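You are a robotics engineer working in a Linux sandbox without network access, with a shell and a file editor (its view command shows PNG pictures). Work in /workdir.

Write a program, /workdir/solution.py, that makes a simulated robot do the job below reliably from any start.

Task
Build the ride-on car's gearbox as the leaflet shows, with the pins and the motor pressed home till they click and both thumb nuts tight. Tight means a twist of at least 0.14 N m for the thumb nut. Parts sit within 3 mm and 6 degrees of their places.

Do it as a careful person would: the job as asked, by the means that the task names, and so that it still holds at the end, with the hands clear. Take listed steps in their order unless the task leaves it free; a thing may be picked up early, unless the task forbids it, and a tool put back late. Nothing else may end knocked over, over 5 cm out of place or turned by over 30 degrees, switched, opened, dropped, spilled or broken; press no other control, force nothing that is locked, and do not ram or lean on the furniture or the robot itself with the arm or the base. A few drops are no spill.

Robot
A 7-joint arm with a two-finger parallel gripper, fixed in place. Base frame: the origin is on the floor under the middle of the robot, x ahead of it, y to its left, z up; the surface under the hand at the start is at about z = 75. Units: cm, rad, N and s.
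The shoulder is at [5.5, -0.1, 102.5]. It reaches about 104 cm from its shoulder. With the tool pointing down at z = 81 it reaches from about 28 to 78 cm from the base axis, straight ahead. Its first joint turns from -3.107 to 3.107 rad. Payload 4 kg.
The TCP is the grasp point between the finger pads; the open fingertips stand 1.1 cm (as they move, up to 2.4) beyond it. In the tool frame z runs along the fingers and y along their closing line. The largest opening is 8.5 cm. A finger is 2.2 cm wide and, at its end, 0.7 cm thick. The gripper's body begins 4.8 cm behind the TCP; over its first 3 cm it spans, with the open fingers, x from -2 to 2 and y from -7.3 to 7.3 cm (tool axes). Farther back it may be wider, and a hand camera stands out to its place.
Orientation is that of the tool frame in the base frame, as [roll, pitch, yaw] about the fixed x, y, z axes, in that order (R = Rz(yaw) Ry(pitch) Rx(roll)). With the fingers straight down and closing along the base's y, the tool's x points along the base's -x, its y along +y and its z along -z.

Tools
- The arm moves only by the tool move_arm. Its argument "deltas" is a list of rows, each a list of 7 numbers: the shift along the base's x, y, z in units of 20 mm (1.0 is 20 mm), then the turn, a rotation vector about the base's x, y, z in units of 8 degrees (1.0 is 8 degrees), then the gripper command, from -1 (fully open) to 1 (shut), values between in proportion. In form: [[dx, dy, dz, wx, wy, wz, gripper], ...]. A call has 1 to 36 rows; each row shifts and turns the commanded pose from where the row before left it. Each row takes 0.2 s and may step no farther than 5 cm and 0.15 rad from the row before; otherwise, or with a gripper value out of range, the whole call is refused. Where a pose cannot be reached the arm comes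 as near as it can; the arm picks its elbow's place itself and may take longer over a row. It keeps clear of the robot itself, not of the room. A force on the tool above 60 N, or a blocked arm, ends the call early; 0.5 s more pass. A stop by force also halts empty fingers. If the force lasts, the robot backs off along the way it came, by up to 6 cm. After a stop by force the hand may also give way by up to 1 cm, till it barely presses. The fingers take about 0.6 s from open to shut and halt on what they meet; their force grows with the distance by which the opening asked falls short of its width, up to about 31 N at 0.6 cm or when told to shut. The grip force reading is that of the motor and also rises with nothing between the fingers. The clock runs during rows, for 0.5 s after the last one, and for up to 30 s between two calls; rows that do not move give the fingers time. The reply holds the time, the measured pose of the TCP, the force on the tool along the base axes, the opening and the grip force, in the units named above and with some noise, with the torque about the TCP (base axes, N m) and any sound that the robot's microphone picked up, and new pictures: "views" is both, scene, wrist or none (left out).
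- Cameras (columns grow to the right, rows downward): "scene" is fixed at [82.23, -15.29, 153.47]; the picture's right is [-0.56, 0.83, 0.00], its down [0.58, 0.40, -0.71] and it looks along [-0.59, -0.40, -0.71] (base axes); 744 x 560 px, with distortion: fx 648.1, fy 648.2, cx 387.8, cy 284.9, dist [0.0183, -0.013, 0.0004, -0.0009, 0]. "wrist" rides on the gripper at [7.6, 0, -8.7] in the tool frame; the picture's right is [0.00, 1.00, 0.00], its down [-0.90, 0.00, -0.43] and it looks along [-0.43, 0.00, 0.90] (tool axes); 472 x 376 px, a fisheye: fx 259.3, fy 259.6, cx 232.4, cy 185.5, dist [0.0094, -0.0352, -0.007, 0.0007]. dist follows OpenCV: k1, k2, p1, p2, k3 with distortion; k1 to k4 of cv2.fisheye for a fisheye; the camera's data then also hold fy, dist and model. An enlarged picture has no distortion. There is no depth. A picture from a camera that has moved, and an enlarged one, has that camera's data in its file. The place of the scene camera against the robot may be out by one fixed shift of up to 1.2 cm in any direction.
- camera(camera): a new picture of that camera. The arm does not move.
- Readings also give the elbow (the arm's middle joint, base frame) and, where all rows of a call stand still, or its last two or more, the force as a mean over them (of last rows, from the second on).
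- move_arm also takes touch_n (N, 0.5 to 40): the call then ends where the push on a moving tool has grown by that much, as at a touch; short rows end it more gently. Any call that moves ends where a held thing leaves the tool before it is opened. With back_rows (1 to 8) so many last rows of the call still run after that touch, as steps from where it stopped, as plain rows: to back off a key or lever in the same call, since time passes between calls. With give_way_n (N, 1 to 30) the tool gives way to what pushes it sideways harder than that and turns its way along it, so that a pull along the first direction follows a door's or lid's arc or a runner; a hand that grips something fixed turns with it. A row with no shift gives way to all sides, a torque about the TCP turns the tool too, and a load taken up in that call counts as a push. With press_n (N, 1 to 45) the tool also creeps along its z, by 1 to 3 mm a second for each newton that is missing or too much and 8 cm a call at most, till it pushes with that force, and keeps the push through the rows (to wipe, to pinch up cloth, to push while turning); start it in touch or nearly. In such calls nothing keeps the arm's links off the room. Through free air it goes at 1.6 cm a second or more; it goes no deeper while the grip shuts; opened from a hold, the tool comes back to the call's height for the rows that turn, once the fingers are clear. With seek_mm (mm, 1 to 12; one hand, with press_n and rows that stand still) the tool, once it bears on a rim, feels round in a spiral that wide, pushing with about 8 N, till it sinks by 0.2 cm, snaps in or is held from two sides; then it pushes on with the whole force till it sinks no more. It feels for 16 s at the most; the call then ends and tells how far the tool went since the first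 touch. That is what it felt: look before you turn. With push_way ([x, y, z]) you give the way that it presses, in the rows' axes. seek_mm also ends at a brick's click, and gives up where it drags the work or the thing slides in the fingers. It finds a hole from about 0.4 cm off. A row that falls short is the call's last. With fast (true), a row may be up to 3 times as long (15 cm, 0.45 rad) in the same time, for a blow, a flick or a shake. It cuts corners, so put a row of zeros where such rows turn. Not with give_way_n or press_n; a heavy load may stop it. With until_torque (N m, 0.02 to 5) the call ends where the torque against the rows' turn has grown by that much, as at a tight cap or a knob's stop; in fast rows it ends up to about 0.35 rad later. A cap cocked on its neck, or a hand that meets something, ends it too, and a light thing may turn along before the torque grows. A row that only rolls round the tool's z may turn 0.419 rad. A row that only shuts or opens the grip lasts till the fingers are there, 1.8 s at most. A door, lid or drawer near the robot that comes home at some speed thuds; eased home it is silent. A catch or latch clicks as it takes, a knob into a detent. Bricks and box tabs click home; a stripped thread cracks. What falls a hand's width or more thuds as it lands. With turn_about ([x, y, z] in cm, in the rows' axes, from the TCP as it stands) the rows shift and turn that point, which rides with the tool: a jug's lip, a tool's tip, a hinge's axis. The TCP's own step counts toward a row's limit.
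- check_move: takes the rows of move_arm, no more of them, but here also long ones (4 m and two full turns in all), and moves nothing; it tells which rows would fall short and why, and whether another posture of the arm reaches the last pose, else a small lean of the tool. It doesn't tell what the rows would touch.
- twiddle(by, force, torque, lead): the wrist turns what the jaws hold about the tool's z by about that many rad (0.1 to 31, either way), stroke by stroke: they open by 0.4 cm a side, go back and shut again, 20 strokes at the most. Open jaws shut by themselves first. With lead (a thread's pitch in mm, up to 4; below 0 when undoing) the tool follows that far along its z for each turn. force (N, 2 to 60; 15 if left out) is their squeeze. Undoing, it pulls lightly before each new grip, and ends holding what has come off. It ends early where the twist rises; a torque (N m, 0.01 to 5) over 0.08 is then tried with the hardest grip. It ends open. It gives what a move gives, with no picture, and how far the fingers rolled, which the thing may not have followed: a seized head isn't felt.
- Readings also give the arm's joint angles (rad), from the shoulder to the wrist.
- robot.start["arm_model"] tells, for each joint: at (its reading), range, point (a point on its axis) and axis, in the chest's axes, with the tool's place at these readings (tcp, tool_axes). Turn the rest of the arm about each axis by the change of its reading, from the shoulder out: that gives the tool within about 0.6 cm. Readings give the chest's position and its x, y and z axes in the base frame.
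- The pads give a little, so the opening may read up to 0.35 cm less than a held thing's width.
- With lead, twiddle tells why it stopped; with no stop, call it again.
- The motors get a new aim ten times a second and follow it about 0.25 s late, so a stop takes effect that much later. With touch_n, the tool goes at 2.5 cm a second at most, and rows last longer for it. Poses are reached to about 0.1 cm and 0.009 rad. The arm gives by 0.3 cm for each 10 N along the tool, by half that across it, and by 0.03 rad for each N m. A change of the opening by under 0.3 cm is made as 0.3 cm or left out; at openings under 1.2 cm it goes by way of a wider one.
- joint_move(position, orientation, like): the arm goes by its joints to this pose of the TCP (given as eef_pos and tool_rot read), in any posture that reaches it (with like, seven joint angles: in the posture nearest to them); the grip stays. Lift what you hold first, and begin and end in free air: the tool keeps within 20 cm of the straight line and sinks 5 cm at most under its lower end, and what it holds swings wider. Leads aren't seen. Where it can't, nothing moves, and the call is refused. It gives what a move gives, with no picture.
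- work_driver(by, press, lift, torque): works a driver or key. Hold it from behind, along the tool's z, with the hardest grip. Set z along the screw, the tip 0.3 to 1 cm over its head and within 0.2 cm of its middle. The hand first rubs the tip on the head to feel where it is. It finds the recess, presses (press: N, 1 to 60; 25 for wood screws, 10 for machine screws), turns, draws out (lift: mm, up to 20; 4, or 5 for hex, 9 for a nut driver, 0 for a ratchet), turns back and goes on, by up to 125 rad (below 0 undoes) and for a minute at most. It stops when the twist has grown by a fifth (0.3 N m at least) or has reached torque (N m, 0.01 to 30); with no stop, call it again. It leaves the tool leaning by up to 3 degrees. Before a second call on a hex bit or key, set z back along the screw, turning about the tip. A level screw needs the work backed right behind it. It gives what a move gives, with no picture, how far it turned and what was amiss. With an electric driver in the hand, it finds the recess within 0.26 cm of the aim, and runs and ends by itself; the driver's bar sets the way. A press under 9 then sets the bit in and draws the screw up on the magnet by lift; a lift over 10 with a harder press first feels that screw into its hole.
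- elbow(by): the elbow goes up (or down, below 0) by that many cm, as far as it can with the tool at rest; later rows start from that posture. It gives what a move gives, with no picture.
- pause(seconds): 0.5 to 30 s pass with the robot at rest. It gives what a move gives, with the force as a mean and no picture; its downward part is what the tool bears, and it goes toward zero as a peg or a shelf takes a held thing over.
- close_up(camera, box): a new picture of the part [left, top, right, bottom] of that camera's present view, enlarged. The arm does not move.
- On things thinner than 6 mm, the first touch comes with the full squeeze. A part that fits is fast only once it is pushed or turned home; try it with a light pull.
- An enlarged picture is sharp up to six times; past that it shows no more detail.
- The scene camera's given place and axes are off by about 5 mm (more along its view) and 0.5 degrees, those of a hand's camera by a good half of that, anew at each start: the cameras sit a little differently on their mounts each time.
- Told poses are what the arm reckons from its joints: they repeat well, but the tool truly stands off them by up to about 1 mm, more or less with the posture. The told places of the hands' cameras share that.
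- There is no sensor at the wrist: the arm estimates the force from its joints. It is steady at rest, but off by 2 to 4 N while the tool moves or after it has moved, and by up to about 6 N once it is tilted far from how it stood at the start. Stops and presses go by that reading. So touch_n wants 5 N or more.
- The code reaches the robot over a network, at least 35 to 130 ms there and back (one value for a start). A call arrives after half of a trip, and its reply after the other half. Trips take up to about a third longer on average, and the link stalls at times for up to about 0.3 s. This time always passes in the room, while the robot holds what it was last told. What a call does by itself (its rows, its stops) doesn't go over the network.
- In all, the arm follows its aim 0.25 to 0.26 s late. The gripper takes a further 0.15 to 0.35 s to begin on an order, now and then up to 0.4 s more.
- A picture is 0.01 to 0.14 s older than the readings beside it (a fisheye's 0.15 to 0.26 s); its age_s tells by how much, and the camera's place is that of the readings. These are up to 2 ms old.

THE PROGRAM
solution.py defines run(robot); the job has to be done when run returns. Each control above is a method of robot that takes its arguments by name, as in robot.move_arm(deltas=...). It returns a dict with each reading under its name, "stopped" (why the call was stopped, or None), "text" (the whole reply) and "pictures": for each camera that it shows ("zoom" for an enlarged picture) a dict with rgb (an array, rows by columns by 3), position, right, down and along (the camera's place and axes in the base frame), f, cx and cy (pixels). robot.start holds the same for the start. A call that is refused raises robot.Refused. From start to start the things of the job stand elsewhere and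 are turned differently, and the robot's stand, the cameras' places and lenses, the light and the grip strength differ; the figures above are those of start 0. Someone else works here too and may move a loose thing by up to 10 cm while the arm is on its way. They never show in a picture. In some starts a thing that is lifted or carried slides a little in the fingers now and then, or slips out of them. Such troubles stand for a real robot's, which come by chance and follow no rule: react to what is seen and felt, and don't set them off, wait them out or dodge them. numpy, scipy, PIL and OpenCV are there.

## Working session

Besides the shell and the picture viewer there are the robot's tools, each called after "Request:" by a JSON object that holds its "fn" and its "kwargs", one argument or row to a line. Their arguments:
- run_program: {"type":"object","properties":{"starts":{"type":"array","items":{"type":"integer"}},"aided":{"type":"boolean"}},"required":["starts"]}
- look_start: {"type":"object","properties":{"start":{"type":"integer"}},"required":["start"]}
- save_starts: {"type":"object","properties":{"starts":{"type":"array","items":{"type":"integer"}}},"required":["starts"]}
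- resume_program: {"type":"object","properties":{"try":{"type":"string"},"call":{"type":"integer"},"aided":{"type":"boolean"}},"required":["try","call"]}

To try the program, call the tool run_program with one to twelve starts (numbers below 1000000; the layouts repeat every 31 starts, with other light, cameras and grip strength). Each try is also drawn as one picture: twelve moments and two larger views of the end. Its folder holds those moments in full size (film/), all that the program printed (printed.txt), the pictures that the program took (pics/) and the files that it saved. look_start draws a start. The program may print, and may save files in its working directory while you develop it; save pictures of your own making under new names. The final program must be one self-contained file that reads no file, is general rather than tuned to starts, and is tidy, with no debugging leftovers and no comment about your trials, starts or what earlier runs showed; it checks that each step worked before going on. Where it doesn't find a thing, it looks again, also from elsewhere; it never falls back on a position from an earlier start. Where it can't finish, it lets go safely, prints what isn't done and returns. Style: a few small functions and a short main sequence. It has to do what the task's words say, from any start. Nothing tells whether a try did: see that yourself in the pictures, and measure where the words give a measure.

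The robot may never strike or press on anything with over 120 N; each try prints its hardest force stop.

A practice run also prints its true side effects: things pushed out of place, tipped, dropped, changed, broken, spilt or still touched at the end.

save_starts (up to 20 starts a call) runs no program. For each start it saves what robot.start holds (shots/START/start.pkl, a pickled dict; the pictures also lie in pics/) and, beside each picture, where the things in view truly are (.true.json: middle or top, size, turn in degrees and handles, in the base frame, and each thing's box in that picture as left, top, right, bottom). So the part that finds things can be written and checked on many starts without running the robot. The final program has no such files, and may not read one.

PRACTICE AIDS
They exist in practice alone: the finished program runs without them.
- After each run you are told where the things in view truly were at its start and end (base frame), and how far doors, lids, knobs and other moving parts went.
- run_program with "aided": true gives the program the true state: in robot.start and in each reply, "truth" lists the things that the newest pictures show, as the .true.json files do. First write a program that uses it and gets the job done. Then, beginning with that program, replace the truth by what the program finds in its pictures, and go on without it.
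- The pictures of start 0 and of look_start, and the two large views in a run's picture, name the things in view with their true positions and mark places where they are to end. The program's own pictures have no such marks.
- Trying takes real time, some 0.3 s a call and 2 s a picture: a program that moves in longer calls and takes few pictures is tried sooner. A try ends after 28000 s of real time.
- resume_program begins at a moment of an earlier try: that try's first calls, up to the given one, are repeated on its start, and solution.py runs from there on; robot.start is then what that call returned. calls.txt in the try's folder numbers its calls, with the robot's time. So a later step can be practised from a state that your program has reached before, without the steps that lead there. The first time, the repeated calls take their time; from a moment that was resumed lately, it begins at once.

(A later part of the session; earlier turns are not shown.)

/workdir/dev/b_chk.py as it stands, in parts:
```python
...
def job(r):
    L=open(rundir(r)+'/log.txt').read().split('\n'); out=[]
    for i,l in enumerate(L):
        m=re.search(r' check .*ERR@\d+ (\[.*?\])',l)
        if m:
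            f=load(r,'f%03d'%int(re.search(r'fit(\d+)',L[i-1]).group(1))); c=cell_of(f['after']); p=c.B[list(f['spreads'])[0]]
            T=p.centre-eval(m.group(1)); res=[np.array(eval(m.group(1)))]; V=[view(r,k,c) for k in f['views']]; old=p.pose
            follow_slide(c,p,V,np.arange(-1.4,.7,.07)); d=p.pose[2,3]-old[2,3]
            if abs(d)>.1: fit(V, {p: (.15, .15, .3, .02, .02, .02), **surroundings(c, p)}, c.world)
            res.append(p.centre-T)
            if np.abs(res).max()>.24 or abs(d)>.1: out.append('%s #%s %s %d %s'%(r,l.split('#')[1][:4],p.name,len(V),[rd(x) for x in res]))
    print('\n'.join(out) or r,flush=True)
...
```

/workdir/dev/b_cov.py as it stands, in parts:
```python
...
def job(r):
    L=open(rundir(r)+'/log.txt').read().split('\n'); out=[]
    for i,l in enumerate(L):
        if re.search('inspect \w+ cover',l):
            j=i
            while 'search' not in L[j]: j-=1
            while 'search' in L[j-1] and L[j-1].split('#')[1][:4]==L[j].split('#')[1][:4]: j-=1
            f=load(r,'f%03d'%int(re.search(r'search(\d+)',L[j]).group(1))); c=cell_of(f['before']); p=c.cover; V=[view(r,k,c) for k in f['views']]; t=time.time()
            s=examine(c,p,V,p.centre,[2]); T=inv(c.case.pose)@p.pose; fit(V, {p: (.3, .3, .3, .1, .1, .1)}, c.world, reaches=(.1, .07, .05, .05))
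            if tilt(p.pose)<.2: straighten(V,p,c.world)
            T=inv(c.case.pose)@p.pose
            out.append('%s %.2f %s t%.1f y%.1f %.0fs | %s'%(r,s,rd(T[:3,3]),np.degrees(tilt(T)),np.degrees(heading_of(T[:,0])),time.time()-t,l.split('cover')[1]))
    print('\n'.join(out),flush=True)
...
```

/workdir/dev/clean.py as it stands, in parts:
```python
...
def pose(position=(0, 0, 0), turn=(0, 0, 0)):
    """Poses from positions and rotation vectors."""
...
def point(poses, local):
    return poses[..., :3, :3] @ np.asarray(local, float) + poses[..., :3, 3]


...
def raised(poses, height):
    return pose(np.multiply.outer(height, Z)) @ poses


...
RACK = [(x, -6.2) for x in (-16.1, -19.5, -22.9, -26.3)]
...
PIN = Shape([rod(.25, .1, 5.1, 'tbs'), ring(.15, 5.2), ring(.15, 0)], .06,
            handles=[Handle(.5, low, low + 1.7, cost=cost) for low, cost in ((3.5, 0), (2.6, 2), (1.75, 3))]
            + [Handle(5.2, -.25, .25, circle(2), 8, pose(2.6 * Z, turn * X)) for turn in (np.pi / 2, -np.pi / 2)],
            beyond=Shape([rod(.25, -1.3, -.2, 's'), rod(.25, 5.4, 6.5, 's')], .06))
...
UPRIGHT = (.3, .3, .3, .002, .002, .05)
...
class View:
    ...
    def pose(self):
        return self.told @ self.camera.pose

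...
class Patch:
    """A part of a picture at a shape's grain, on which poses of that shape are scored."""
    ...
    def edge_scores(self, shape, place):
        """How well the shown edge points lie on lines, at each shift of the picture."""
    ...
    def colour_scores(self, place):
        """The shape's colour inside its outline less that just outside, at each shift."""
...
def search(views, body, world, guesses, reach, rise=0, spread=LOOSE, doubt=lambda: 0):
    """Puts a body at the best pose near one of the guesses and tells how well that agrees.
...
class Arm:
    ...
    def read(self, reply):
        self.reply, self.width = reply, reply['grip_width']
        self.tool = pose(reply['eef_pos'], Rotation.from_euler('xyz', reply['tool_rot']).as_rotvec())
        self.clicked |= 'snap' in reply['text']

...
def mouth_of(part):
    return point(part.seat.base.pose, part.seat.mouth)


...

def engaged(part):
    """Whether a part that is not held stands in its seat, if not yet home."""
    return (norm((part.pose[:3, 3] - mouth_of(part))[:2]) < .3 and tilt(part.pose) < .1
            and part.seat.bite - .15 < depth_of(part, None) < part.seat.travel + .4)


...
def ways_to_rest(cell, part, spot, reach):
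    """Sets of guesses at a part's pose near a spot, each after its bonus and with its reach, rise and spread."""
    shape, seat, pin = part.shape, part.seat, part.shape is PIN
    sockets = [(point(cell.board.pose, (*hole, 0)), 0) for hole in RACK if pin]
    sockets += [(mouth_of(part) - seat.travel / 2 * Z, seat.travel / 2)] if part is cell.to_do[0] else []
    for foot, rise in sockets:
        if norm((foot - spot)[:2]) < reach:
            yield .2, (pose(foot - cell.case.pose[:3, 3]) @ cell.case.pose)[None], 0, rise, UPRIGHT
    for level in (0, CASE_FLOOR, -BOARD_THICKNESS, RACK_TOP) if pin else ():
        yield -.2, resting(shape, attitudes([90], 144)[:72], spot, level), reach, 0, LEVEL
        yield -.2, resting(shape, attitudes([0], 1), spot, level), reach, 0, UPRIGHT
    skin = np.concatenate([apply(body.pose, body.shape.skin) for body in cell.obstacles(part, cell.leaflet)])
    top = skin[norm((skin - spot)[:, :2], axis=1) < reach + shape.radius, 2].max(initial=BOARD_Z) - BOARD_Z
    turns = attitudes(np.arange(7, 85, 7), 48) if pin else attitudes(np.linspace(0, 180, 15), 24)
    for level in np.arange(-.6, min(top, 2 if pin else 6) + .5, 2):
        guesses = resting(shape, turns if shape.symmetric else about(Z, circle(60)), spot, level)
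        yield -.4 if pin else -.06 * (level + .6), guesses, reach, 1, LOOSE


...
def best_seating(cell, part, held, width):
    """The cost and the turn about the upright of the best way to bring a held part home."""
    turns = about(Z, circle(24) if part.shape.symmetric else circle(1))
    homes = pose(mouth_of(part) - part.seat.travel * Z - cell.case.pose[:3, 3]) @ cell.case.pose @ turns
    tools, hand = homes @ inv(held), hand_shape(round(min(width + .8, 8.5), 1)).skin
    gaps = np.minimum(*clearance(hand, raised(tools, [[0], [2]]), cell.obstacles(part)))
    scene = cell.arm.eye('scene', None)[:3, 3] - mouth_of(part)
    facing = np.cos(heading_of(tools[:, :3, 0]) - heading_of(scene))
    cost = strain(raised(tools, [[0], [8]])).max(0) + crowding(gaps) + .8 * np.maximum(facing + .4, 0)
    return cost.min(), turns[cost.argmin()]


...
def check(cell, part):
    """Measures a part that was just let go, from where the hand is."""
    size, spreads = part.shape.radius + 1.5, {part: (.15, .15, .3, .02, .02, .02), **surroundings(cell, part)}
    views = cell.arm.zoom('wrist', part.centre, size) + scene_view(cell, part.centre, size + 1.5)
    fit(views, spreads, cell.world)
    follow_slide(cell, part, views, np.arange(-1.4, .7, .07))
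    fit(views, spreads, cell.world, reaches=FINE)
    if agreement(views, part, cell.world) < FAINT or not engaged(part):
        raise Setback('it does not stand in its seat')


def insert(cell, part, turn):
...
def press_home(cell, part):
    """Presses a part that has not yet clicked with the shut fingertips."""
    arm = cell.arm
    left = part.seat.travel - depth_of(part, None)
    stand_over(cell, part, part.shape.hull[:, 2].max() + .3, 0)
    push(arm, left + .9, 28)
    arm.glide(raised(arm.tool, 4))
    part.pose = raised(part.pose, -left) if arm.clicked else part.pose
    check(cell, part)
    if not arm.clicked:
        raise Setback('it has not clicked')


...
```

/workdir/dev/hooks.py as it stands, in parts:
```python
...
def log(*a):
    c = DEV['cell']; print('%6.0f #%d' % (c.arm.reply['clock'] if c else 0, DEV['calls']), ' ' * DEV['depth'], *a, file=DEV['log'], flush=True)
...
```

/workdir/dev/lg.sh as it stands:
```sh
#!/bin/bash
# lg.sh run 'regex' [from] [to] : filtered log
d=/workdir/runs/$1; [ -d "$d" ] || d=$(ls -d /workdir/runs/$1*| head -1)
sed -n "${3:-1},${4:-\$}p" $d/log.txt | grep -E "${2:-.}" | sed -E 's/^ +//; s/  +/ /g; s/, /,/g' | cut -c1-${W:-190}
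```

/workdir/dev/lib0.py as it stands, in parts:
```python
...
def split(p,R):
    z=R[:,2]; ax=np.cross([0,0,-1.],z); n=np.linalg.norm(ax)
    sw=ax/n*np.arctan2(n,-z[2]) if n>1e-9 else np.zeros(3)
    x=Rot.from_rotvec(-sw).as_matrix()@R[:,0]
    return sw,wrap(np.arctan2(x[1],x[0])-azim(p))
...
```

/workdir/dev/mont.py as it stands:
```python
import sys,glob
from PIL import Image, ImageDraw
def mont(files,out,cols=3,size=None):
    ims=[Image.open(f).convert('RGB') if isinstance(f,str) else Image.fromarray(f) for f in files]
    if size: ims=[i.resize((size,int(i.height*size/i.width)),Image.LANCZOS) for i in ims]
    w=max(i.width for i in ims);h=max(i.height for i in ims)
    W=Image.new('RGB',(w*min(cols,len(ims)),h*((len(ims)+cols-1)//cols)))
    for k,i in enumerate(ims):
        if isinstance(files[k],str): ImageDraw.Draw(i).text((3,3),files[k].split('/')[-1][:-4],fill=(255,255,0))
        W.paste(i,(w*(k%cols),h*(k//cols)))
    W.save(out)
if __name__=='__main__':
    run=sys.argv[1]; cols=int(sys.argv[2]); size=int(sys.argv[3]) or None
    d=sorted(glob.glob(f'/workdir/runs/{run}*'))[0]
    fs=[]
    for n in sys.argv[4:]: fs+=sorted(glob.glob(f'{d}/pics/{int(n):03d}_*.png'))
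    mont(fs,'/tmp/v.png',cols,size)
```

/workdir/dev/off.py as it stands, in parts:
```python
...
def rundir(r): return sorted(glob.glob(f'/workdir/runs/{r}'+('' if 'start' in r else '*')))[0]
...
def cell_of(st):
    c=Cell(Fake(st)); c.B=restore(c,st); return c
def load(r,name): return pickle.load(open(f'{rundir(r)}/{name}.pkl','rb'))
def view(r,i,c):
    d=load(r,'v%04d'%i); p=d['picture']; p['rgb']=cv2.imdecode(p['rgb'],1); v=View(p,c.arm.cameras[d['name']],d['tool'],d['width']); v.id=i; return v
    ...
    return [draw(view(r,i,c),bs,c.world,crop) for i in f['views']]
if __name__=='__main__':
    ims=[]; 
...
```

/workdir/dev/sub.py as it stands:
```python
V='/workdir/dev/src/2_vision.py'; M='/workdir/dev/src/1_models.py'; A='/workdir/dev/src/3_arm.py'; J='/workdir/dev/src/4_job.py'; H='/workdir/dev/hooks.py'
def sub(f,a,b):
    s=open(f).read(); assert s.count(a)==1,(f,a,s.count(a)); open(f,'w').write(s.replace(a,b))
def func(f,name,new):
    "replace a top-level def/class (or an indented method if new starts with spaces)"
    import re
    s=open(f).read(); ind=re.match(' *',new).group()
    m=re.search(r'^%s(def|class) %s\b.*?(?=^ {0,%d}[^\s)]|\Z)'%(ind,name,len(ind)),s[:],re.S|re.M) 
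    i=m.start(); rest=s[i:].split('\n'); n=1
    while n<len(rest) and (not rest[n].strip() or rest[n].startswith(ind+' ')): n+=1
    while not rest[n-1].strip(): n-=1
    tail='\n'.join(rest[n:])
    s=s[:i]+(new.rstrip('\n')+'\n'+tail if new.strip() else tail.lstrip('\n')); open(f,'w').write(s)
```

View /tmp/v.png

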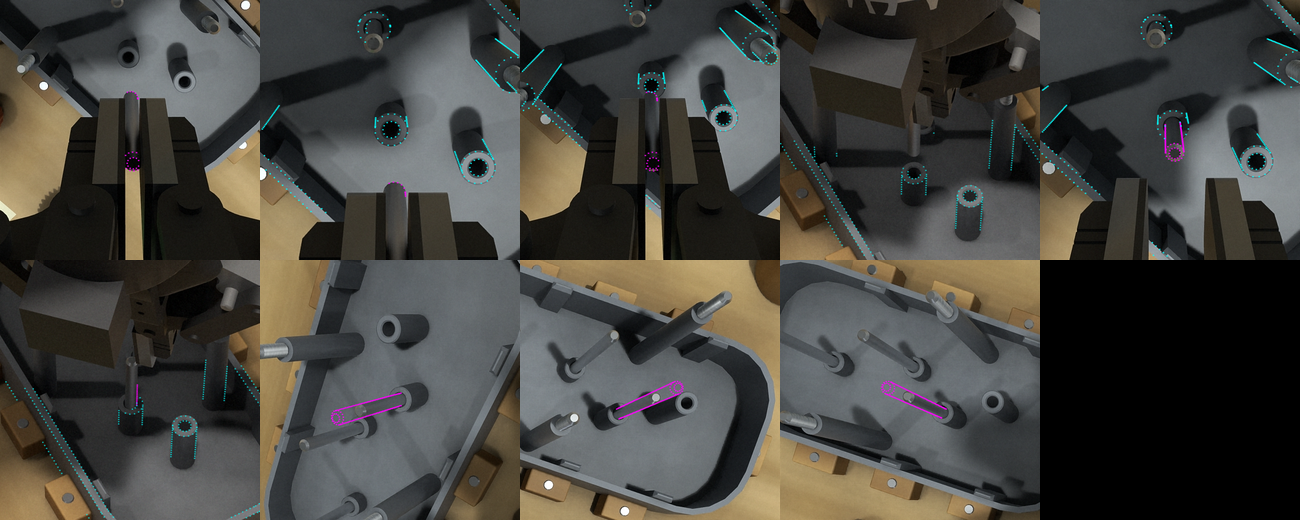

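```bash
cd /workdir; python3 - <<'E'
import sys; sys.path.insert(0,'/workdir/dev')
from sub import *
sub(J,'''def engaged(part):''','''def home_of(cell, part):
    return pose(mouth_of(part) - part.seat.travel * Z - cell.case.pose[:3, 3]) @ cell.case.pose


def engaged(part):''')
sub(J,'''    homes = pose(mouth_of(part) - part.seat.travel * Z - cell.case.pose[:3, 3]) @ cell.case.pose @ turns
    tools, hand = homes @ inv(held), hand_shape''','''    tools, hand = home_of(cell, part) @ turns @ inv(held), hand_shape''')
sub(J,'''    sockets = [(point(cell.board.pose, (*hole, 0)), 0) for hole in RACK if pin]
    sockets += [(mouth_of(part) - seat.travel / 2 * Z, seat.travel / 2)] if part is cell.to_do[0] else []
    for foot, rise in sockets:
        if norm((foot - spot)[:2]) < reach:
            yield .2, (pose(foot - cell.case.pose[:3, 3]) @ cell.case.pose)[None], 0, rise, UPRIGHT
''','''    sockets = [cell.board.pose @ pose([(*hole, 0)]) for hole in RACK if pin]
    sockets += [raised(home_of(cell, part), np.arange(0, part.seat.travel, .15))] if part is cell.to_do[0] else []
    for guesses in sockets:
        if norm(guesses[0, :2, 3] - spot[:2]) < reach:
            yield .2, guesses, 0, 0, UPRIGHT
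''')
sub(J,'''    shape, seat, pin = part.shape, part.seat, part.shape is PIN
''','''    shape, pin = part.shape, part.shape is PIN
''')
sub(J,'''    """Measures a part that was just let go, from where the hand is."""
''','''    """Makes sure that a part that was just let go is in its seat: by its click, or else by pictures."""
    if cell.arm.clicked:
        part.pose = home_of(cell, part)
        return
''')
sub(J,'''    part.pose = raised(part.pose, -left) if arm.clicked else part.pose
''','')
E
R='choose_grasp|pick|SETBACK|check|inspect|!|set_down|DROP|end,'; for r in 81 71 73 78; do echo "--- $r"; W=150 dev/lg.sh 025_start$r "$R|=====" | awk '/DROP/{f=1} f' | grep -v 'attempt SET\|snap\|rolled\|twist at\|left the tool' | head -34; done
```

```text
--- 81
509 #204 PRACTICE DROP output gear 18 of 21
542 #216 inspect True output gear [-10.15,0.13,1.49] t28.7 y179.4 ERR@216 [-0.1,-0.1,-0.1] tilt 29/28 
542 #216 choose_grasp output gear cost 2.45 lean 6 slant 23 w 2.1 at [-0.22,0.0,3.45] twist 42 (12s)
563 #222 pick w 1.96 hand [-0.15,-0.0,3.43] ax [0.105,0.0,-0.995] 
624 #278 check [-4.71,0.02,1.12] t0.3 y115.7 left 0.00 off [-0.02,-0.01] ERR@278 [-0.1,0.0,-0.1] tilt 0/0 
624 #278 ===== blue gear
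643 #284 inspect True blue gear [32.45,-3.38,-0.04] t0.1 y-90.3 ERR@284 [-0.0,0.0,-0.0] tilt 0/0 
643 #284 choose_grasp blue gear cost 1.06 lean 0 slant 0 w 1.3 at [0.0,0.0,4.29] twist -4 (5s)
658 #289 pick w 1.20 hand [0.11,-0.0,4.24] ax [-0.0,0.0,-1.0] 
658 #290 PRACTICE DROP blue gear 8 of 22
681 #300 inspect False blue gear [5.18,-6.15,2.19] t64.6 y85.6 ERR@300 [9.9,12.8,1.5] tilt 65/0 
736 #314 inspect True blue gear [21.43,-2.88,-0.05] t0.1 y-85.4 ERR@314 [-0.1,-0.1,-0.0] tilt 0/0 
736 #314 choose_grasp blue gear cost 1.09 lean 0 slant 0 w 1.3 at [0.0,0.0,4.29] twist -49 (4s)
754 #319 pick w 1.27 hand [0.05,-0.0,4.22] ax [0.0,0.0,-1.0] 
786 #345 check [-0.74,1.08,1.16] t0.5 y102.9 left 0.05 off [-0.01,0.0] ERR@345 [-0.0,0.0,-0.0] tilt 1/0 
786 #345 ===== orange gear
808 #353 inspect True orange gear [32.36,-10.68,-0.1] t0.1 y-132.9 ERR@353 [-0.1,-0.0,-0.1] tilt 0/0 
808 #353 choose_grasp orange gear cost 1.03 lean 0 slant 0 w 1.3 at [0.0,0.0,4.29] twist -2 (4s)
824 #358 pick w 1.20 hand [-0.03,-0.0,4.34] ax [-0.0,0.0,-1.0] 
854 #384 check [1.77,-0.68,2.12] t0.3 y125.2 left 0.05 off [-0.02,-0.0] ERR@384 [-0.0,-0.0,-0.0] tilt 0/0 
854 #384 ===== green gear
873 #390 inspect True green gear [29.76,5.0,-0.09] t0.1 y-120.9 ERR@390 [-0.0,-0.0,-0.1] tilt 0/0 
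873 #390 choose_grasp green gear cost 1.25 lean 0 slant 0 w 1.3 at [-0.0,0.0,4.29] twist 52 (4s)
894 #395 pick w 1.27 hand [0.02,-0.0,4.3] ax [0.0,0.0,-1.0] 
894 #396 PRACTICE DROP green gear 24 of 36
925 #407 inspect False green gear [6.34,0.91,2.84] t156.6 y60.3 ERR@407 [-0.0,-0.0,0.3] tilt 157/180 
988 #421 inspect False green gear [6.67,1.01,2.77] t166.0 y72.1 ERR@421 [-0.2,-0.1,0.1] tilt 166/180 
1033 #427 inspect False green gear [6.71,1.45,-0.13] t9.6 y-142.9 ERR@427 [-0.0,-0.0,-0.4] tilt 10/180 
1079 #434 inspect False green gear [-3.34,-2.87,2.52] t100.8 y-82.5 ERR@434 [3.1,10.7,0.8] tilt 101/180 
1124 #440 inspect False green gear [6.68,1.46,-0.14] t9.0 y-141.3 ERR@440 [0.0,-0.0,-0.4] tilt 9/180 
1169 #446 inspect False green gear [-2.77,5.79,2.19] t104.1 y-84.2 ERR@446 [8.8,4.1,0.4] tilt 104/180 
1210 #452 inspect False green gear [0.27,-12.74,1.08] t100.6 y-85.4 ERR@452 [-6.4,15.1,-0.6] tilt 101/180 
1237 #458 inspect False green gear [1.01,-14.51,1.53] t73.1 y89.9 ERR@458 [-6.5,14.3,0.4] tilt 73/180 
1283 #465 inspect False green gear [-4.06,-5.43,0.77] t68.7 y89.0 ERR@465 [3.5,11.5,-0.2] tilt 69/180 
--- 71
397 #197 PRACTICE DROP output gear 20 of 24
420 #207 inspect True output gear [-10.92,-0.01,1.25] t24.4 y178.7 ERR@207 [0.1,-0.0,-0.1] tilt 24/24 
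420 #207 choose_grasp output gear cost 2.65 lean 18 slant 7 w 2.1 at [0.12,0.0,3.61] twist 46 (3s)
438 #212 pick w 2.08 hand [-1.16,-0.0,3.33] ax [0.309,0.0,-0.951] 
524 #297 check [-4.67,-0.04,1.13] t0.3 y157.5 left -0.05 off [-0.02,0.01] ERR@297 [-0.0,0.1,-0.1] tilt 0/0 
524 #297 ===== blue gear
543 #303 inspect True blue gear [19.09,-12.86,0.03] t0.1 y131.5 ERR@303 [-0.0,0.0,-0.0] tilt 0/0 
543 #303 choose_grasp blue gear cost 1.15 lean 0 slant 0 w 1.3 at [0.0,0.0,4.29] twist -6 (4s)
558 #308 pick w 1.28 hand [0.06,-0.0,4.3] ax [-0.0,0.0,-1.0] 
558 #309 PRACTICE DROP blue gear 11 of 17
585 #319 inspect False blue gear [-0.35,-2.64,3.37] t125.2 y41.3 ERR@319 [0.0,0.2,-0.1] tilt 125/115 
651 #334 inspect True blue gear [1.52,-1.02,2.02] t64.6 y-139.3 ERR@334 [-0.0,-0.0,-0.2] tilt 65/115 
651 #334 choose_grasp blue gear cost 5.17 lean 6 slant 59 w 1.3 at [-1.04,0.0,4.39] twist 78 (28s)
683 #336 pick SETBACK it is no longer there
705 #347 inspect True blue gear [-0.27,-2.53,3.15] t115.5 y40.6 ERR@347 [0.0,-0.1,-0.1] tilt 115/115 
705 #347 choose_grasp none (58s)
705 #347 pick SETBACK the hand cannot get at it
754 #357 inspect True blue gear [-0.28,-2.53,3.21] t115.6 y40.5 ERR@357 [0.0,-0.0,-0.1] tilt 116/115 
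754 #357 choose_grasp none (51s)
754 #357 pick SETBACK the hand cannot get at it
804 #367 inspect True blue gear [-0.29,-2.55,3.18] t115.4 y40.6 ERR@367 [0.0,-0.0,-0.1] tilt 115/115 
804 #367 choose_grasp none (38s)
804 #367 pick SETBACK the hand cannot get at it
854 #377 inspect True blue gear [-0.29,-2.54,3.18] t115.8 y40.7 ERR@377 [0.0,-0.0,-0.1] tilt 116/115 
854 #377 choose_grasp blue gear cost 17.67 lean 126 slant 11 w 5.2 at [-1.02,0.0,-0.43] twist 100 (45s)
898 #382 pick w 4.92 hand [0.25,-0.0,1.28] ax [-0.809,0.0,0.588] 
920 #388 set_down [28.14,0.55,1.98] t70.1 y175.0 
947 #399 inspect True blue gear [29.3,0.97,0.26] t27.5 y-25.1 ERR@399 [0.0,-0.0,-0.1] tilt 28/27 
947 #399 choose_grasp blue gear cost 1.49 lean 0 slant 28 w 1.3 at [-0.0,0.0,4.29] twist -26 (4s)
965 #405 pick w 1.32 hand [0.04,-0.0,4.32] ax [0.0,0.0,-1.0] 
997 #432 check [-0.73,1.09,1.18] t0.3 y89.1 left 0.04 off [-0.01,-0.02] ERR@432 [0.0,0.1,-0.0] tilt 0/0 
997 #432 ===== orange gear
1016 #438 inspect True orange gear [0.78,9.6,-0.03] t0.1 y162.5 ERR@438 [0.1,-0.0,-0.0] tilt 0/0 
1016 #438 choose_grasp orange gear cost 1.55 lean 0 slant 0 w 1.3 at [-0.0,0.0,4.29] twist 1 (5s)
--- 73
462 #178 PRACTICE DROP output gear 16 of 22
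492 #188 inspect False output gear [2.14,-2.17,4.79] t116.7 y141.1 ERR@188 [0.8,-0.8,-0.7] tilt 117/62 
555 #203 inspect False output gear [34.95,-3.44,2.28] t64.6 y179.8 ERR@203 [-31.8,1.2,-2.4] tilt 65/62 
602 #210 inspect False output gear [-6.13,-1.59,3.34] t62.9 y-177.7 ERR@210 [9.3,-0.8,-1.3] tilt 63/62 
646 #216 inspect False output gear [-2.32,2.55,4.61] t64.7 y82.3 ERR@216 [4.4,-5.9,-0.0] tilt 65/62 
692 #222 inspect False output gear [-6.38,-1.75,2.78] t62.8 y-177.5 ERR@222 [9.5,-0.7,-1.8] tilt 63/62 
737 #228 inspect False output gear [-1.12,-13.53,3.36] t91.8 y106.0 ERR@228 [3.7,10.1,-1.8] tilt 92/62 
782 #234 inspect False output gear [1.16,3.81,3.82] t91.8 y90.0 ERR@234 [1.0,-7.2,-1.3] tilt 92/62 
826 #240 inspect False output gear [-13.25,-16.03,2.32] t63.9 y84.5 ERR@240 [15.5,12.7,-2.3] tilt 64/62 
870 #246 inspect False output gear [1.07,16.49,1.44] t66.2 y83.3 ERR@246 [1.0,-19.8,-3.2] tilt 66/62 
913 #252 inspect False output gear [-20.1,-3.61,4.08] t77.9 y-90.2 ERR@252 [22.4,2.1,-0.8] tilt 78/62 
958 #258 inspect False output gear [-13.56,12.19,2.39] t65.7 y83.3 ERR@258 [15.6,-15.6,-2.3] tilt 66/62 
990 #265 inspect False output gear [-13.89,12.07,2.71] t64.0 y83.9 ERR@265 [16.0,-15.4,-1.9] tilt 64/62 
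1019 #271 inspect True output gear [12.76,18.39,2.76] t95.9 y-90.1 ERR@271 [-10.6,-19.7,-2.4] tilt 96/62 
1019 #271 choose_grasp output gear cost 6.46 lean 54 slant 43 w 2.1 at [-1.16,0.31,3.26] twist -21 (15s)
1032 #273 pick SETBACK it is no longer there
1054 #284 inspect True output gear [12.56,18.52,2.74] t94.4 y-90.1 ERR@284 [-10.4,-19.9,-2.4] tilt 94/62 
1054 #284 choose_grasp output gear cost 6.07 lean 48 slant 48 w 2.1 at [-0.96,0.26,3.38] twist -24 (15s)
1073 #288 pick SETBACK the fingers missed it
1096 #299 inspect False output gear [11.78,18.58,2.6] t93.8 y-90.0 ERR@299 [-9.6,-19.9,-2.6] tilt 94/62 
1118 #308 ! out of reach,approached as far as the arm can: row 16 (row 16: joint 6,7 at its end (1 is at the shoulder); short by 0.9 cm and 0.087 rad)
1133 #308 inspect SETBACK the arm did not get there
1137 #313 ! out of reach,approached as far as the arm can: row 3 (row 3: joint 6,7 at its end (1 is at the shoulder); short by 0.6 cm and 0.052 rad)
1138 #313 inspect SETBACK the arm did not get there
1143 #318 ! out of reach,approached as far as the arm can: row 3 (row 3: joint 6,7 at its end (1 is at the shoulder); short by 0.5 cm and 0.052 rad)
1144 #318 inspect SETBACK the arm did not get there
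1148 #323 ! out of reach,approached as far as the arm can: row 3 (row 3: joint 6,7 at its end (1 is at the shoulder); short by 0.5 cm and 0.052 rad)
1150 #323 inspect SETBACK the arm did not get there
1154 #328 ! out of reach,approached as far as the arm can: row 3 (row 3: joint 6,7 at its end (1 is at the shoulder); short by 0.5 cm and 0.052 rad)
1155 #328 inspect SETBACK the arm did not get there
1159 #333 ! out of reach,approached as far as the arm can: row 3 (row 3: joint 6,7 at its end (1 is at the shoulder); short by 0.5 cm and 0.052 rad)
1161 #333 inspect SETBACK the arm did not get there
1165 #338 ! out of reach,approached as far as the arm can: row 3 (row 3: joint 6,7 at its end (1 is at the shoulder); short by 0.5 cm and 0.052 rad)
1166 #338 inspect SETBACK the arm did not get there
--- 78
432 #214 PRACTICE DROP blue gear 13 of 16
459 #224 inspect True blue gear [-2.44,-1.11,4.74] t114.6 y131.3 ERR@224 [0.1,0.0,-0.1] tilt 115/115 
459 #224 choose_grasp blue gear cost 15.27 lean 108 slant 7 w 5.2 at [-1.7,-0.0,0.75] twist 16 (29s)
504 #229 pick w 4.83 hand [-1.21,-0.0,1.51] ax [0.951,0.0,0.309] 
521 #234 set_down [27.84,-1.08,1.07] t45.0 y174.9 
543 #245 inspect True blue gear [27.8,-0.87,0.06] t25.1 y6.6 ERR@245 [0.0,0.0,-0.2] tilt 25/27 
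543 #245 choose_grasp blue gear cost 1.40 lean 0 slant 25 w 1.3 at [-0.0,0.0,4.29] twist -59 (6s)
561 #250 pick w 1.22 hand [-0.06,-0.0,4.23] ax [0.0,0.0,-1.0] 
586 #270 check [-0.73,1.02,1.18] t0.3 y116.9 left 0.05 off [-0.04,-0.02] ERR@270 [-0.1,0.0,-0.0] tilt 0/0 
586 #270 ===== orange gear
603 #276 inspect True orange gear [9.27,-10.48,-0.07] t0.1 y-65.7 ERR@276 [0.0,0.0,-0.0] tilt 0/0 
603 #276 choose_grasp orange gear cost 1.11 lean 0 slant 0 w 1.3 at [-0.0,0.0,4.29] twist 3 (4s)
619 #281 pick w 1.22 hand [0.03,-0.0,4.36] ax [0.0,0.0,-1.0] 
619 #282 PRACTICE DROP orange gear 9 of 18
645 #292 inspect False orange gear [0.64,-3.13,3.49] t102.7 y-84.7 ERR@292 [6.4,-2.5,1.8] tilt 103/150 
698 #306 inspect False orange gear [3.62,-11.09,2.18] t155.4 y107.8 ERR@306 [0.1,-0.1,-0.4] tilt 156/150 
742 #312 inspect False orange gear [1.6,-6.4,2.85] t64.6 y85.4 ERR@312 [5.2,-2.6,2.0] tilt 65/150 
788 #319 inspect False orange gear [1.22,-2.93,2.82] t103.5 y-83.9 ERR@319 [6.2,-3.1,1.1] tilt 103/150 
833 #325 inspect False orange gear [-2.04,5.64,2.51] t100.7 y-84.0 ERR@325 [14.5,-6.8,0.9] tilt 101/150 
876 #333 inspect False orange gear [3.69,-11.07,2.37] t156.6 y111.0 ERR@333 [0.1,-0.1,-0.2] tilt 157/150 
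919 #339 inspect False orange gear [-3.86,-6.09,2.55] t92.2 y90.0 ERR@339 [9.4,1.0,1.1] tilt 92/150 
965 #347 inspect False orange gear [6.81,-1.06,3.86] t76.0 y-4.8 ERR@347 [3.6,-10.0,2.8] tilt 76/150 
1008 #354 inspect False orange gear [3.71,-11.11,2.34] t154.6 y112.5 ERR@354 [0.1,-0.1,-0.2] tilt 155/150 
1052 #360 inspect False orange gear [-2.0,5.87,1.89] t102.2 y-83.6 ERR@360 [14.7,-7.0,0.2] tilt 102/150 
1093 #366 inspect False orange gear [0.24,-13.22,2.8] t103.1 y-86.5 ERR@366 [-0.4,4.9,1.2] tilt 103/150 
1137 #372 inspect False orange gear [1.39,15.89,1.82] t87.0 y-88.3 ERR@372 [19.4,-16.4,0.5] tilt 87/150 
1182 #379 inspect False orange gear [19.75,15.02,2.59] t93.7 y-90.4 ERR@379 [5.9,-28.8,1.1] tilt 94/150 
1211 #385 inspect False orange gear [2.45,15.86,2.04] t88.0 y-88.9 ERR@385 [18.7,-17.1,0.7] tilt 88/150 
1242 #392 inspect True orange gear [17.54,-16.05,1.18] t76.7 y88.2 ERR@392 [-12.8,-7.1,0.1] tilt 77/150 
1242 #392 choose_grasp orange gear cost 5.71 lean 54 slant 36 w 1.3 at [-1.23,0.71,4.17] twist 147 (20s)
1264 #395 pick SETBACK it is no longer there
1286 #405 inspect False orange gear [15.51,-15.96,1.31] t78.3 y89.2 ERR@405 [-11.3,-5.8,0.2] tilt 78/150 
1327 #419 inspect False orange gear [3.73,-11.27,2.32] t148.1 y110.3 ERR@419 [0.1,-0.1,-0.1] tilt 148/150 
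1356 #425 inspect True orange gear [21.24,-12.47,1.69] t93.7 y-89.9 ERR@425 [-14.6,-10.5,0.3] tilt 94/150 
```

```bash
cd /workdir; W=150 dev/lg.sh 025_start81 "search" | awk '{n=substr($2,2)+0} n==407||n==421||n==427'; W=150 dev/lg.sh 025_start73 "search|leads" | awk '{n=substr($2,2)+0} n==188 || n==197|| n==196'|head -20;  W=150 dev/lg.sh 025_start78 "search" | awk '{n=substr($2,2)+0} n==306||n==392||n==425'; W=150 dev/lg.sh 025_start73 "search" | awk '{n=substr($2,2)+0} n==271'
```

```text
925 #407 search215 green gear [403,405,407] score 0.11 [4.35,0.43,4.43] t0.0 y93.1 0.6s
925 #407 search216 green gear [403,405,407] score 0.54 [6.34,0.91,2.84] t156.6 y60.3 13.7s
925 #407 search217 green gear [403,405,407] score 0.52 [6.86,1.51,0.46] t12.6 y-146.7 17.2s
925 #407 search218 green gear [403,405,407] score 0.26 [6.31,0.99,2.85] t38.6 y-154.0 18.3s
925 #407 search219 green gear [403,405,407] score 0.28 [3.66,-0.48,5.44] t11.9 y63.7 16.9s
988 #421 search225 green gear [417,419,421] score 0.56 [6.67,1.01,2.77] t166.0 y72.1 15.4s
988 #421 search226 green gear [417,419,421] score 0.57 [6.86,1.42,0.27] t5.0 y-169.0 14.8s
988 #421 search227 green gear [417,419,421] score 0.59 [9.17,0.04,4.84] t117.5 y-179.9 22.5s
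988 #421 search228 green gear [417,419,421] score 0.25 [5.4,2.07,6.31] t90.4 y-120.2 19.2s
988 #421 search229 green gear [413,411] score -0.10 [4.39,0.42,3.87] t0.0 y-53.0 0.5s
988 #421 search230 green gear [413,411] score 0.94 [7.12,1.23,0.17] t19.3 y177.1 13.1s
988 #421 search231 green gear [413,411] score 0.94 [6.94,1.26,0.51] t14.5 y173.1 11.9s
988 #421 search232 green gear [413,411] score 0.89 [1.82,-5.46,4.5] t95.8 y89.4 12.6s
988 #421 search233 green gear [413,411] score 0.81 [1.74,-5.23,6.3] t97.7 y91.2 17.7s
988 #421 search234 green gear [413,411] score 0.92 [6.5,1.18,2.56] t171.3 y62.7 14.0s
988 #421 search235 green gear [413,411] score 0.94 [6.21,1.08,2.8] t157.3 y27.9 13.3s
988 #421 search236 green gear [413,411] score 0.64 [5.99,-0.76,3.65] t62.5 y-10.2 11.8s
988 #421 search237 green gear [413,411] score 0.60 [5.43,2.02,4.82] t39.8 y-150.8 12.8s
1033 #427 search238 green gear [423,425,427] score 0.65 [6.71,1.45,-0.13] t9.6 y-142.9 21.4s
1033 #427 search239 green gear [423,425,427] score 0.60 [6.29,0.99,2.72] t159.8 y54.2 20.8s
1033 #427 search240 green gear [423,425,427] score 0.32 [8.76,2.39,5.01] t118.1 y-145.0 23.1s
1033 #427 search241 green gear [423,425,427] score 0.28 [5.0,0.54,7.5] t167.3 y-144.3 24.1s
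1033 #427 search242 green gear [413,411] score -0.10 [4.39,0.42,3.87] t0.0 y-53.0 0.6s
1033 #427 search243 green gear [413,411] score 0.95 [-5.92,-5.66,2.42] t96.5 y76.9 14.5s
1033 #427 search244 green gear [413,411] score 1.16 [-4.42,-5.75,2.99] t97.7 y89.9 14.0s
1033 #427 search245 green gear [413,411] score 1.30 [-4.34,-5.49,4.63] t97.8 y90.4 12.0s
1033 #427 search246 green gear [413,411] score 0.94 [-4.59,-5.2,6.55] t97.3 y91.6 13.5s
1033 #427 search247 green gear [413,411] score 0.71 [-3.37,-2.62,1.4] t78.8 y-89.5 11.2s
1033 #427 search248 green gear [413,411] score 1.29 [-4.37,-2.13,4.28] t81.2 y-88.9 12.1s
492 #188 search128 output gear [184,186,188] score 0.49 [2.2,-2.01,4.17] t117.1 y144.6 14.9s
492 #188 search129 output gear [184,186,188] score 0.76 [2.14,-2.17,4.79] t116.7 y141.1 18.8s
492 #188 search130 output gear [184,186,188] score 0.62 [2.13,-2.45,5.41] t116.8 y133.9 14.6s
492 #188 search131 output gear [184,186,188] score 0.32 [1.91,-2.68,6.0] t12.4 y-179.5 18.8s
529 #197 leads output gear [(0.74,[36.0,-4.0]),(0.25,[31.0,-19.0]),(0.09,[4.0,-2.0]),(0.07,[-6.0,-2.0]),(0.06,[-0.0,-3.0]),(0.05,[9.0,19.0]),(0.04,[-3
529 #197 search132 output gear [197,195] score 0.36 [35.61,-4.12,1.63] t39.1 y144.0 9.1s
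529 #197 search133 output gear [197,195] score 0.36 [35.47,-3.75,2.91] t49.5 y158.9 8.5s
529 #197 search134 output gear [197,195] score -0.13 [34.14,-8.39,7.6] t92.6 y59.8 6.2s
529 #197 search135 output gear [197,195] score 0.02 [33.54,-7.68,7.52] t118.9 y65.1 5.3s
698 #306 search123 orange gear [302,304,306] score 0.65 [3.62,-11.09,2.18] t155.4 y107.8 21.6s
698 #306 search124 orange gear [298,296] score -0.11 [1.9,-0.72,3.34] t0.0 y32.8 0.5s
698 #306 search125 orange gear [298,296] score 0.98 [3.75,-5.69,2.49] t98.2 y90.0 15.4s
698 #306 search126 orange gear [298,296] score 1.04 [3.62,-5.48,3.77] t96.8 y90.8 14.0s
698 #306 search127 orange gear [298,296] score 0.92 [5.84,-0.76,3.74] t63.7 y-9.6 12.3s
698 #306 search128 orange gear [298,296] score 0.46 [2.03,-4.95,6.62] t95.3 y88.9 12.8s
698 #306 search129 orange gear [298,296] score 1.04 [3.55,-5.61,2.77] t98.0 y90.5 12.8s
698 #306 search130 orange gear [298,296] score 1.02 [2.96,-2.2,2.62] t81.0 y-88.6 15.2s
698 #306 search131 orange gear [298,296] score 1.06 [2.32,-2.12,4.14] t78.9 y-84.8 12.3s
698 #306 search132 orange gear [298,296] score 0.57 [2.22,-1.77,6.29] t78.5 y-85.8 14.4s
1242 #392 search237 orange gear [388,390,392] score 0.72 [17.54,-16.06,1.2] t76.6 y88.2 15.0s
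1356 #425 search246 orange gear [421,423,425] score 1.01 [21.24,-12.47,1.69] t93.6 y-89.9 10.7s
1019 #271 search252 output gear [267,269,271] score 0.80 [12.76,18.4,2.72] t95.9 y-90.1 14.8s
```

```bash
cd /workdir; python3 dev/off.py 6 220 025_start81 216 239 025_start73 129 252 025_start78 123 237 246 131 025_start81 245
```

```text
(no output)
```

View /tmp/v.png

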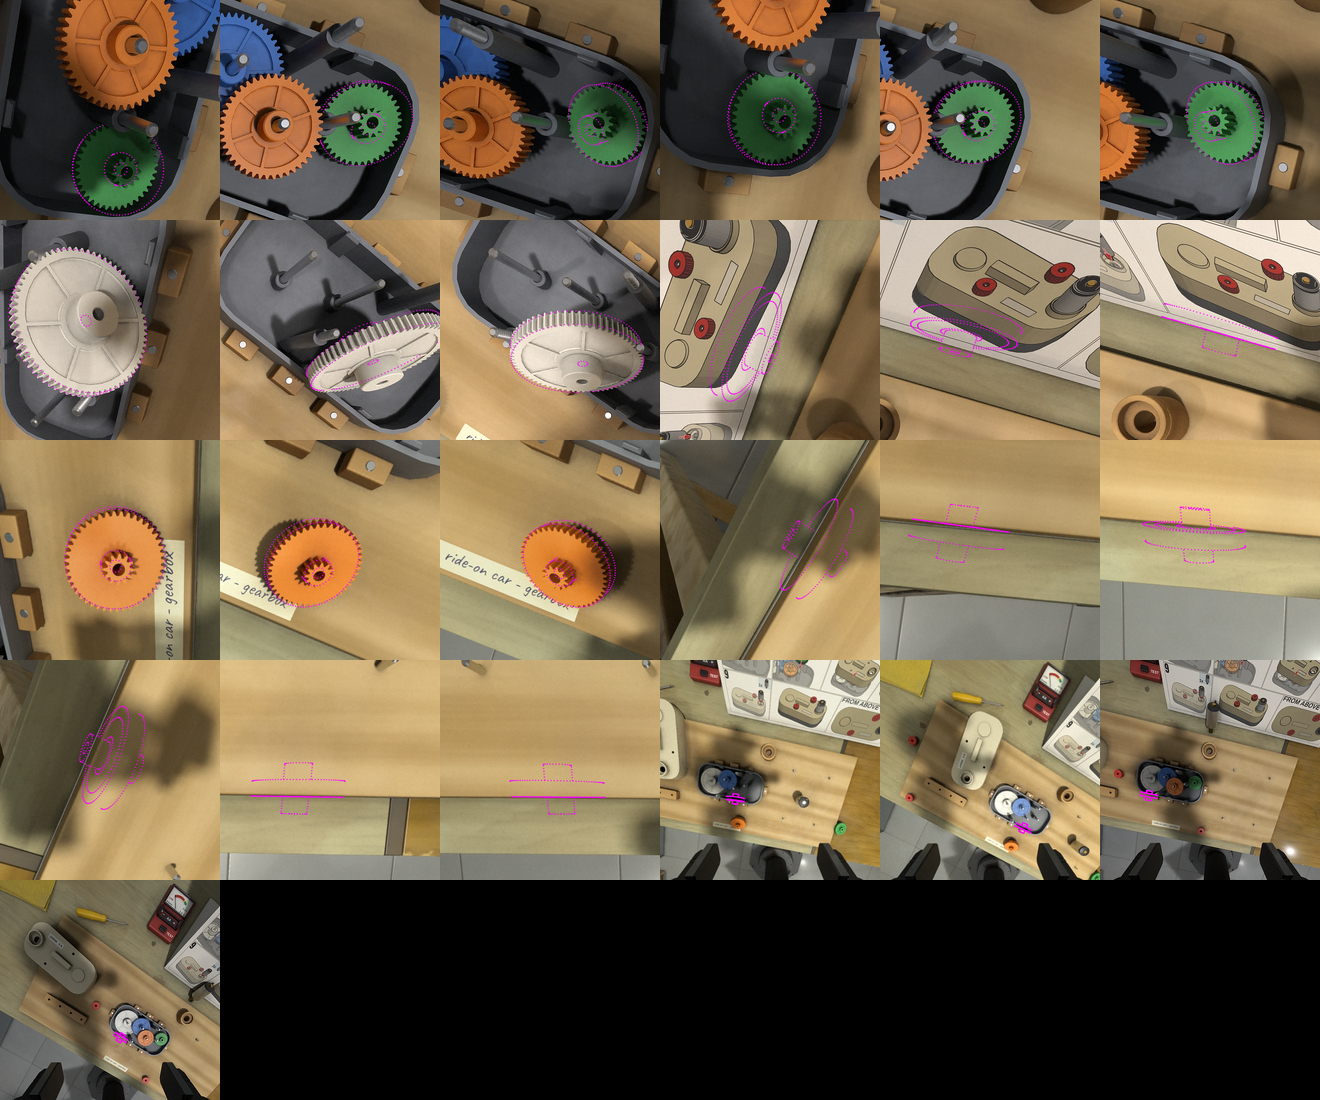

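```bash
cd /workdir/dev; cat > b_col.py <<'E'
from off import *
import re
from multiprocessing import Pool
def parts(V,p,c):
    o=[b for b in c.world if b is not p]; r=[]
    for v in V:
        P=Patch(v,p.shape,p.centre,0,o); k=P.slack
        r.append((P.edge_scores(p.shape,p.pose)[k,k],P.colour_scores(p.pose)[k,k]))
    return np.array(r)
def job(r):
    try: L=open(rundir(r)+'/log.txt').read().split('\n')
    except: return []
    out=[]
    for i,l in enumerate(L):
        m=re.search(r'inspect (\w+) (.*?) \[.*ERR@\d+ (\[.*?\]) tilt (\d+)/(\d+)',l)
        if m and 'pin' not in m.group(2):
            j=i
            while 'search' not in L[j]: j-=1
            k=j; best=None
            while 'search' in L[k] and L[k].split('#')[1][:4]==L[j].split('#')[1][:4]:
                if L[k].split('[')[1].count(',')==2:
                    s=float(re.search(r'score (\S+)',L[k]).group(1))
                    if best is None or s>best[0]: best=(s,int(re.search(r'search(\d+)',L[k]).group(1)))
                k-=1
            f=load(r,'f%03d'%best[1]); c=cell_of(f['after']); p=c.B[m.group(2)]; V=[view(r,k,c) for k in f['views']]
            out.append((r,best[1],p.name,m.group(1),norm(eval(m.group(3))),int(m.group(4)),int(m.group(5)),parts(V,p,c)))
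    return out
if __name__=='__main__':
    R=sum(Pool(2).map(job,[os.path.basename(d) for d in sorted(glob.glob('/workdir/runs/02[245]*'))],1),[]); pickle.dump(R,open('/tmp/col.pkl','wb'))
E
time OMP_NUM_THREADS=1 python3 b_col.py; python3 - <<'E'
import pickle,numpy as np
R=pickle.load(open('/tmp/col.pkl','rb'))
for n in ['output','blue','orange','green','cover','thumb','motor']:
    T=[x for x in R if x[2].startswith(n) and x[4]<.7 and abs(x[5]-x[6])<25]; F=[x for x in R if x[2].startswith(n) and x[4]>2]
    q=lambda a:np.round(np.percentile(a,[0,5,50,100]),2).tolist()
    print(n,len(T),'edge',q([x[7][:,0].mean() for x in T]),'col',q([x[7][:,1].mean() for x in T]),'| false',len(F),*(['edge',q([x[7][:,0].mean() for x in F]),'col',q([x[7][:,1].mean() for x in F])] if F else []))
    print('   odd',[(x[0][4:],x[1],x[5],x[6],np.round(x[7].mean(0),2).tolist()) for x in T if x[6]>60][:9])
E
```

```text
output 40 edge [0.73, 0.77, 0.9, 1.05] col [0.64, 0.72, 0.81, 0.88] | false 20 edge [0.23, 0.24, 0.51, 0.74] col [-0.02, -0.02, 0.0, 0.23]
   odd []
blue 43 edge [0.24, 0.4, 0.78, 0.9] col [0.52, 0.66, 0.77, 0.84] | false 21 edge [0.18, 0.28, 0.55, 0.87] col [-0.01, -0.0, -0.0, 0.01]
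   odd [('start71', 127, 125, 115, [0.23999999463558197, 0.5199999809265137]), ('start71', 140, 115, 115, [0.4000000059604645, 0.6899999976158142]), ('start71', 146, 116, 115, [0.4000000059604645, 0.6800000071525574]), ('start71', 150, 115, 115, [0.4099999964237213, 0.6600000262260437]), ('start71', 155, 116, 115, [0.4000000059604645, 0.6700000166893005]), ('start78', 97, 115, 115, [0.46000000834465027, 0.7400000095367432])]
orange 41 edge [0.34, 0.4, 0.68, 0.75] col [0.43, 0.5, 0.6, 0.75] | false 24 edge [0.14, 0.17, 0.51, 1.01] col [-0.0, -0.0, -0.0, 0.0]
   odd [('start78', 123, 156, 150, [0.3799999952316284, 0.5400000214576721]), ('start78', 163, 157, 150, [0.4099999964237213, 0.5299999713897705]), ('start78', 190, 155, 150, [0.4000000059604645, 0.5600000023841858]), ('start78', 242, 148, 150, [0.3400000035762787, 0.5699999928474426])]
green 38 edge [0.23, 0.45, 0.58, 0.64] col [0.19, 0.65, 0.74, 0.81] | false 55 edge [0.22, 0.36, 0.54, 0.98] col [-0.0, -0.0, -0.0, 0.0]
   odd [('start81', 216, 157, 180, [0.23000000417232513, 0.6200000047683716]), ('start81', 227, 166, 180, [0.49000000953674316, 0.1899999976158142]), ('start81', 328, 171, 180, [0.25, 0.699999988079071])]
cover 43 edge [0.77, 1.08, 1.28, 1.46] col [0.6, 0.67, 0.71, 0.78] | false 1 edge [0.13, 0.13, 0.13, 0.13] col [0.03, 0.03, 0.03, 0.03]
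   odd []
thumb 66 edge [0.87, 1.01, 1.26, 1.47] col [0.47, 0.58, 0.67, 0.73] | false 56 edge [0.0, 0.16, 0.44, 0.92] col [-0.03, -0.0, -0.0, 0.43]
   odd [('start39', 170, 179, 180, [1.309999942779541, 0.7200000286102295]), ('start39', 173, 90, 90, [1.1200000047683716, 0.5899999737739563]), ('start46', 163, 90, 90, [1.0700000524520874, 0.6499999761581421]), ('start44', 137, 90, 90, [0.8799999952316284, 0.6399999856948853]), ('start70', 147, 180, 180, [1.4700000286102295, 0.699999988079071]), ('start70', 153, 180, 180, [1.350000023841858, 0.6700000166893005]), ('start70', 155, 179, 180, [1.4700000286102295, 0.6800000071525574]), ('start70', 158, 90, 90, [1.1399999856948853, 0.5899999737739563]), ('start77', 182, 89, 90, [1.100000023841858, 0.6800000071525574])]
motor 68 edge [0.48, 0.75, 1.37, 1.53] col [0.33, 0.35, 0.42, 0.54] | false 6 edge [0.09, 0.1, 0.23, 0.5] col [-0.03, -0.03, -0.0, 0.11]
   odd []
real	0m12.516s
user	0m20.857s
sys	0m0.652s
```

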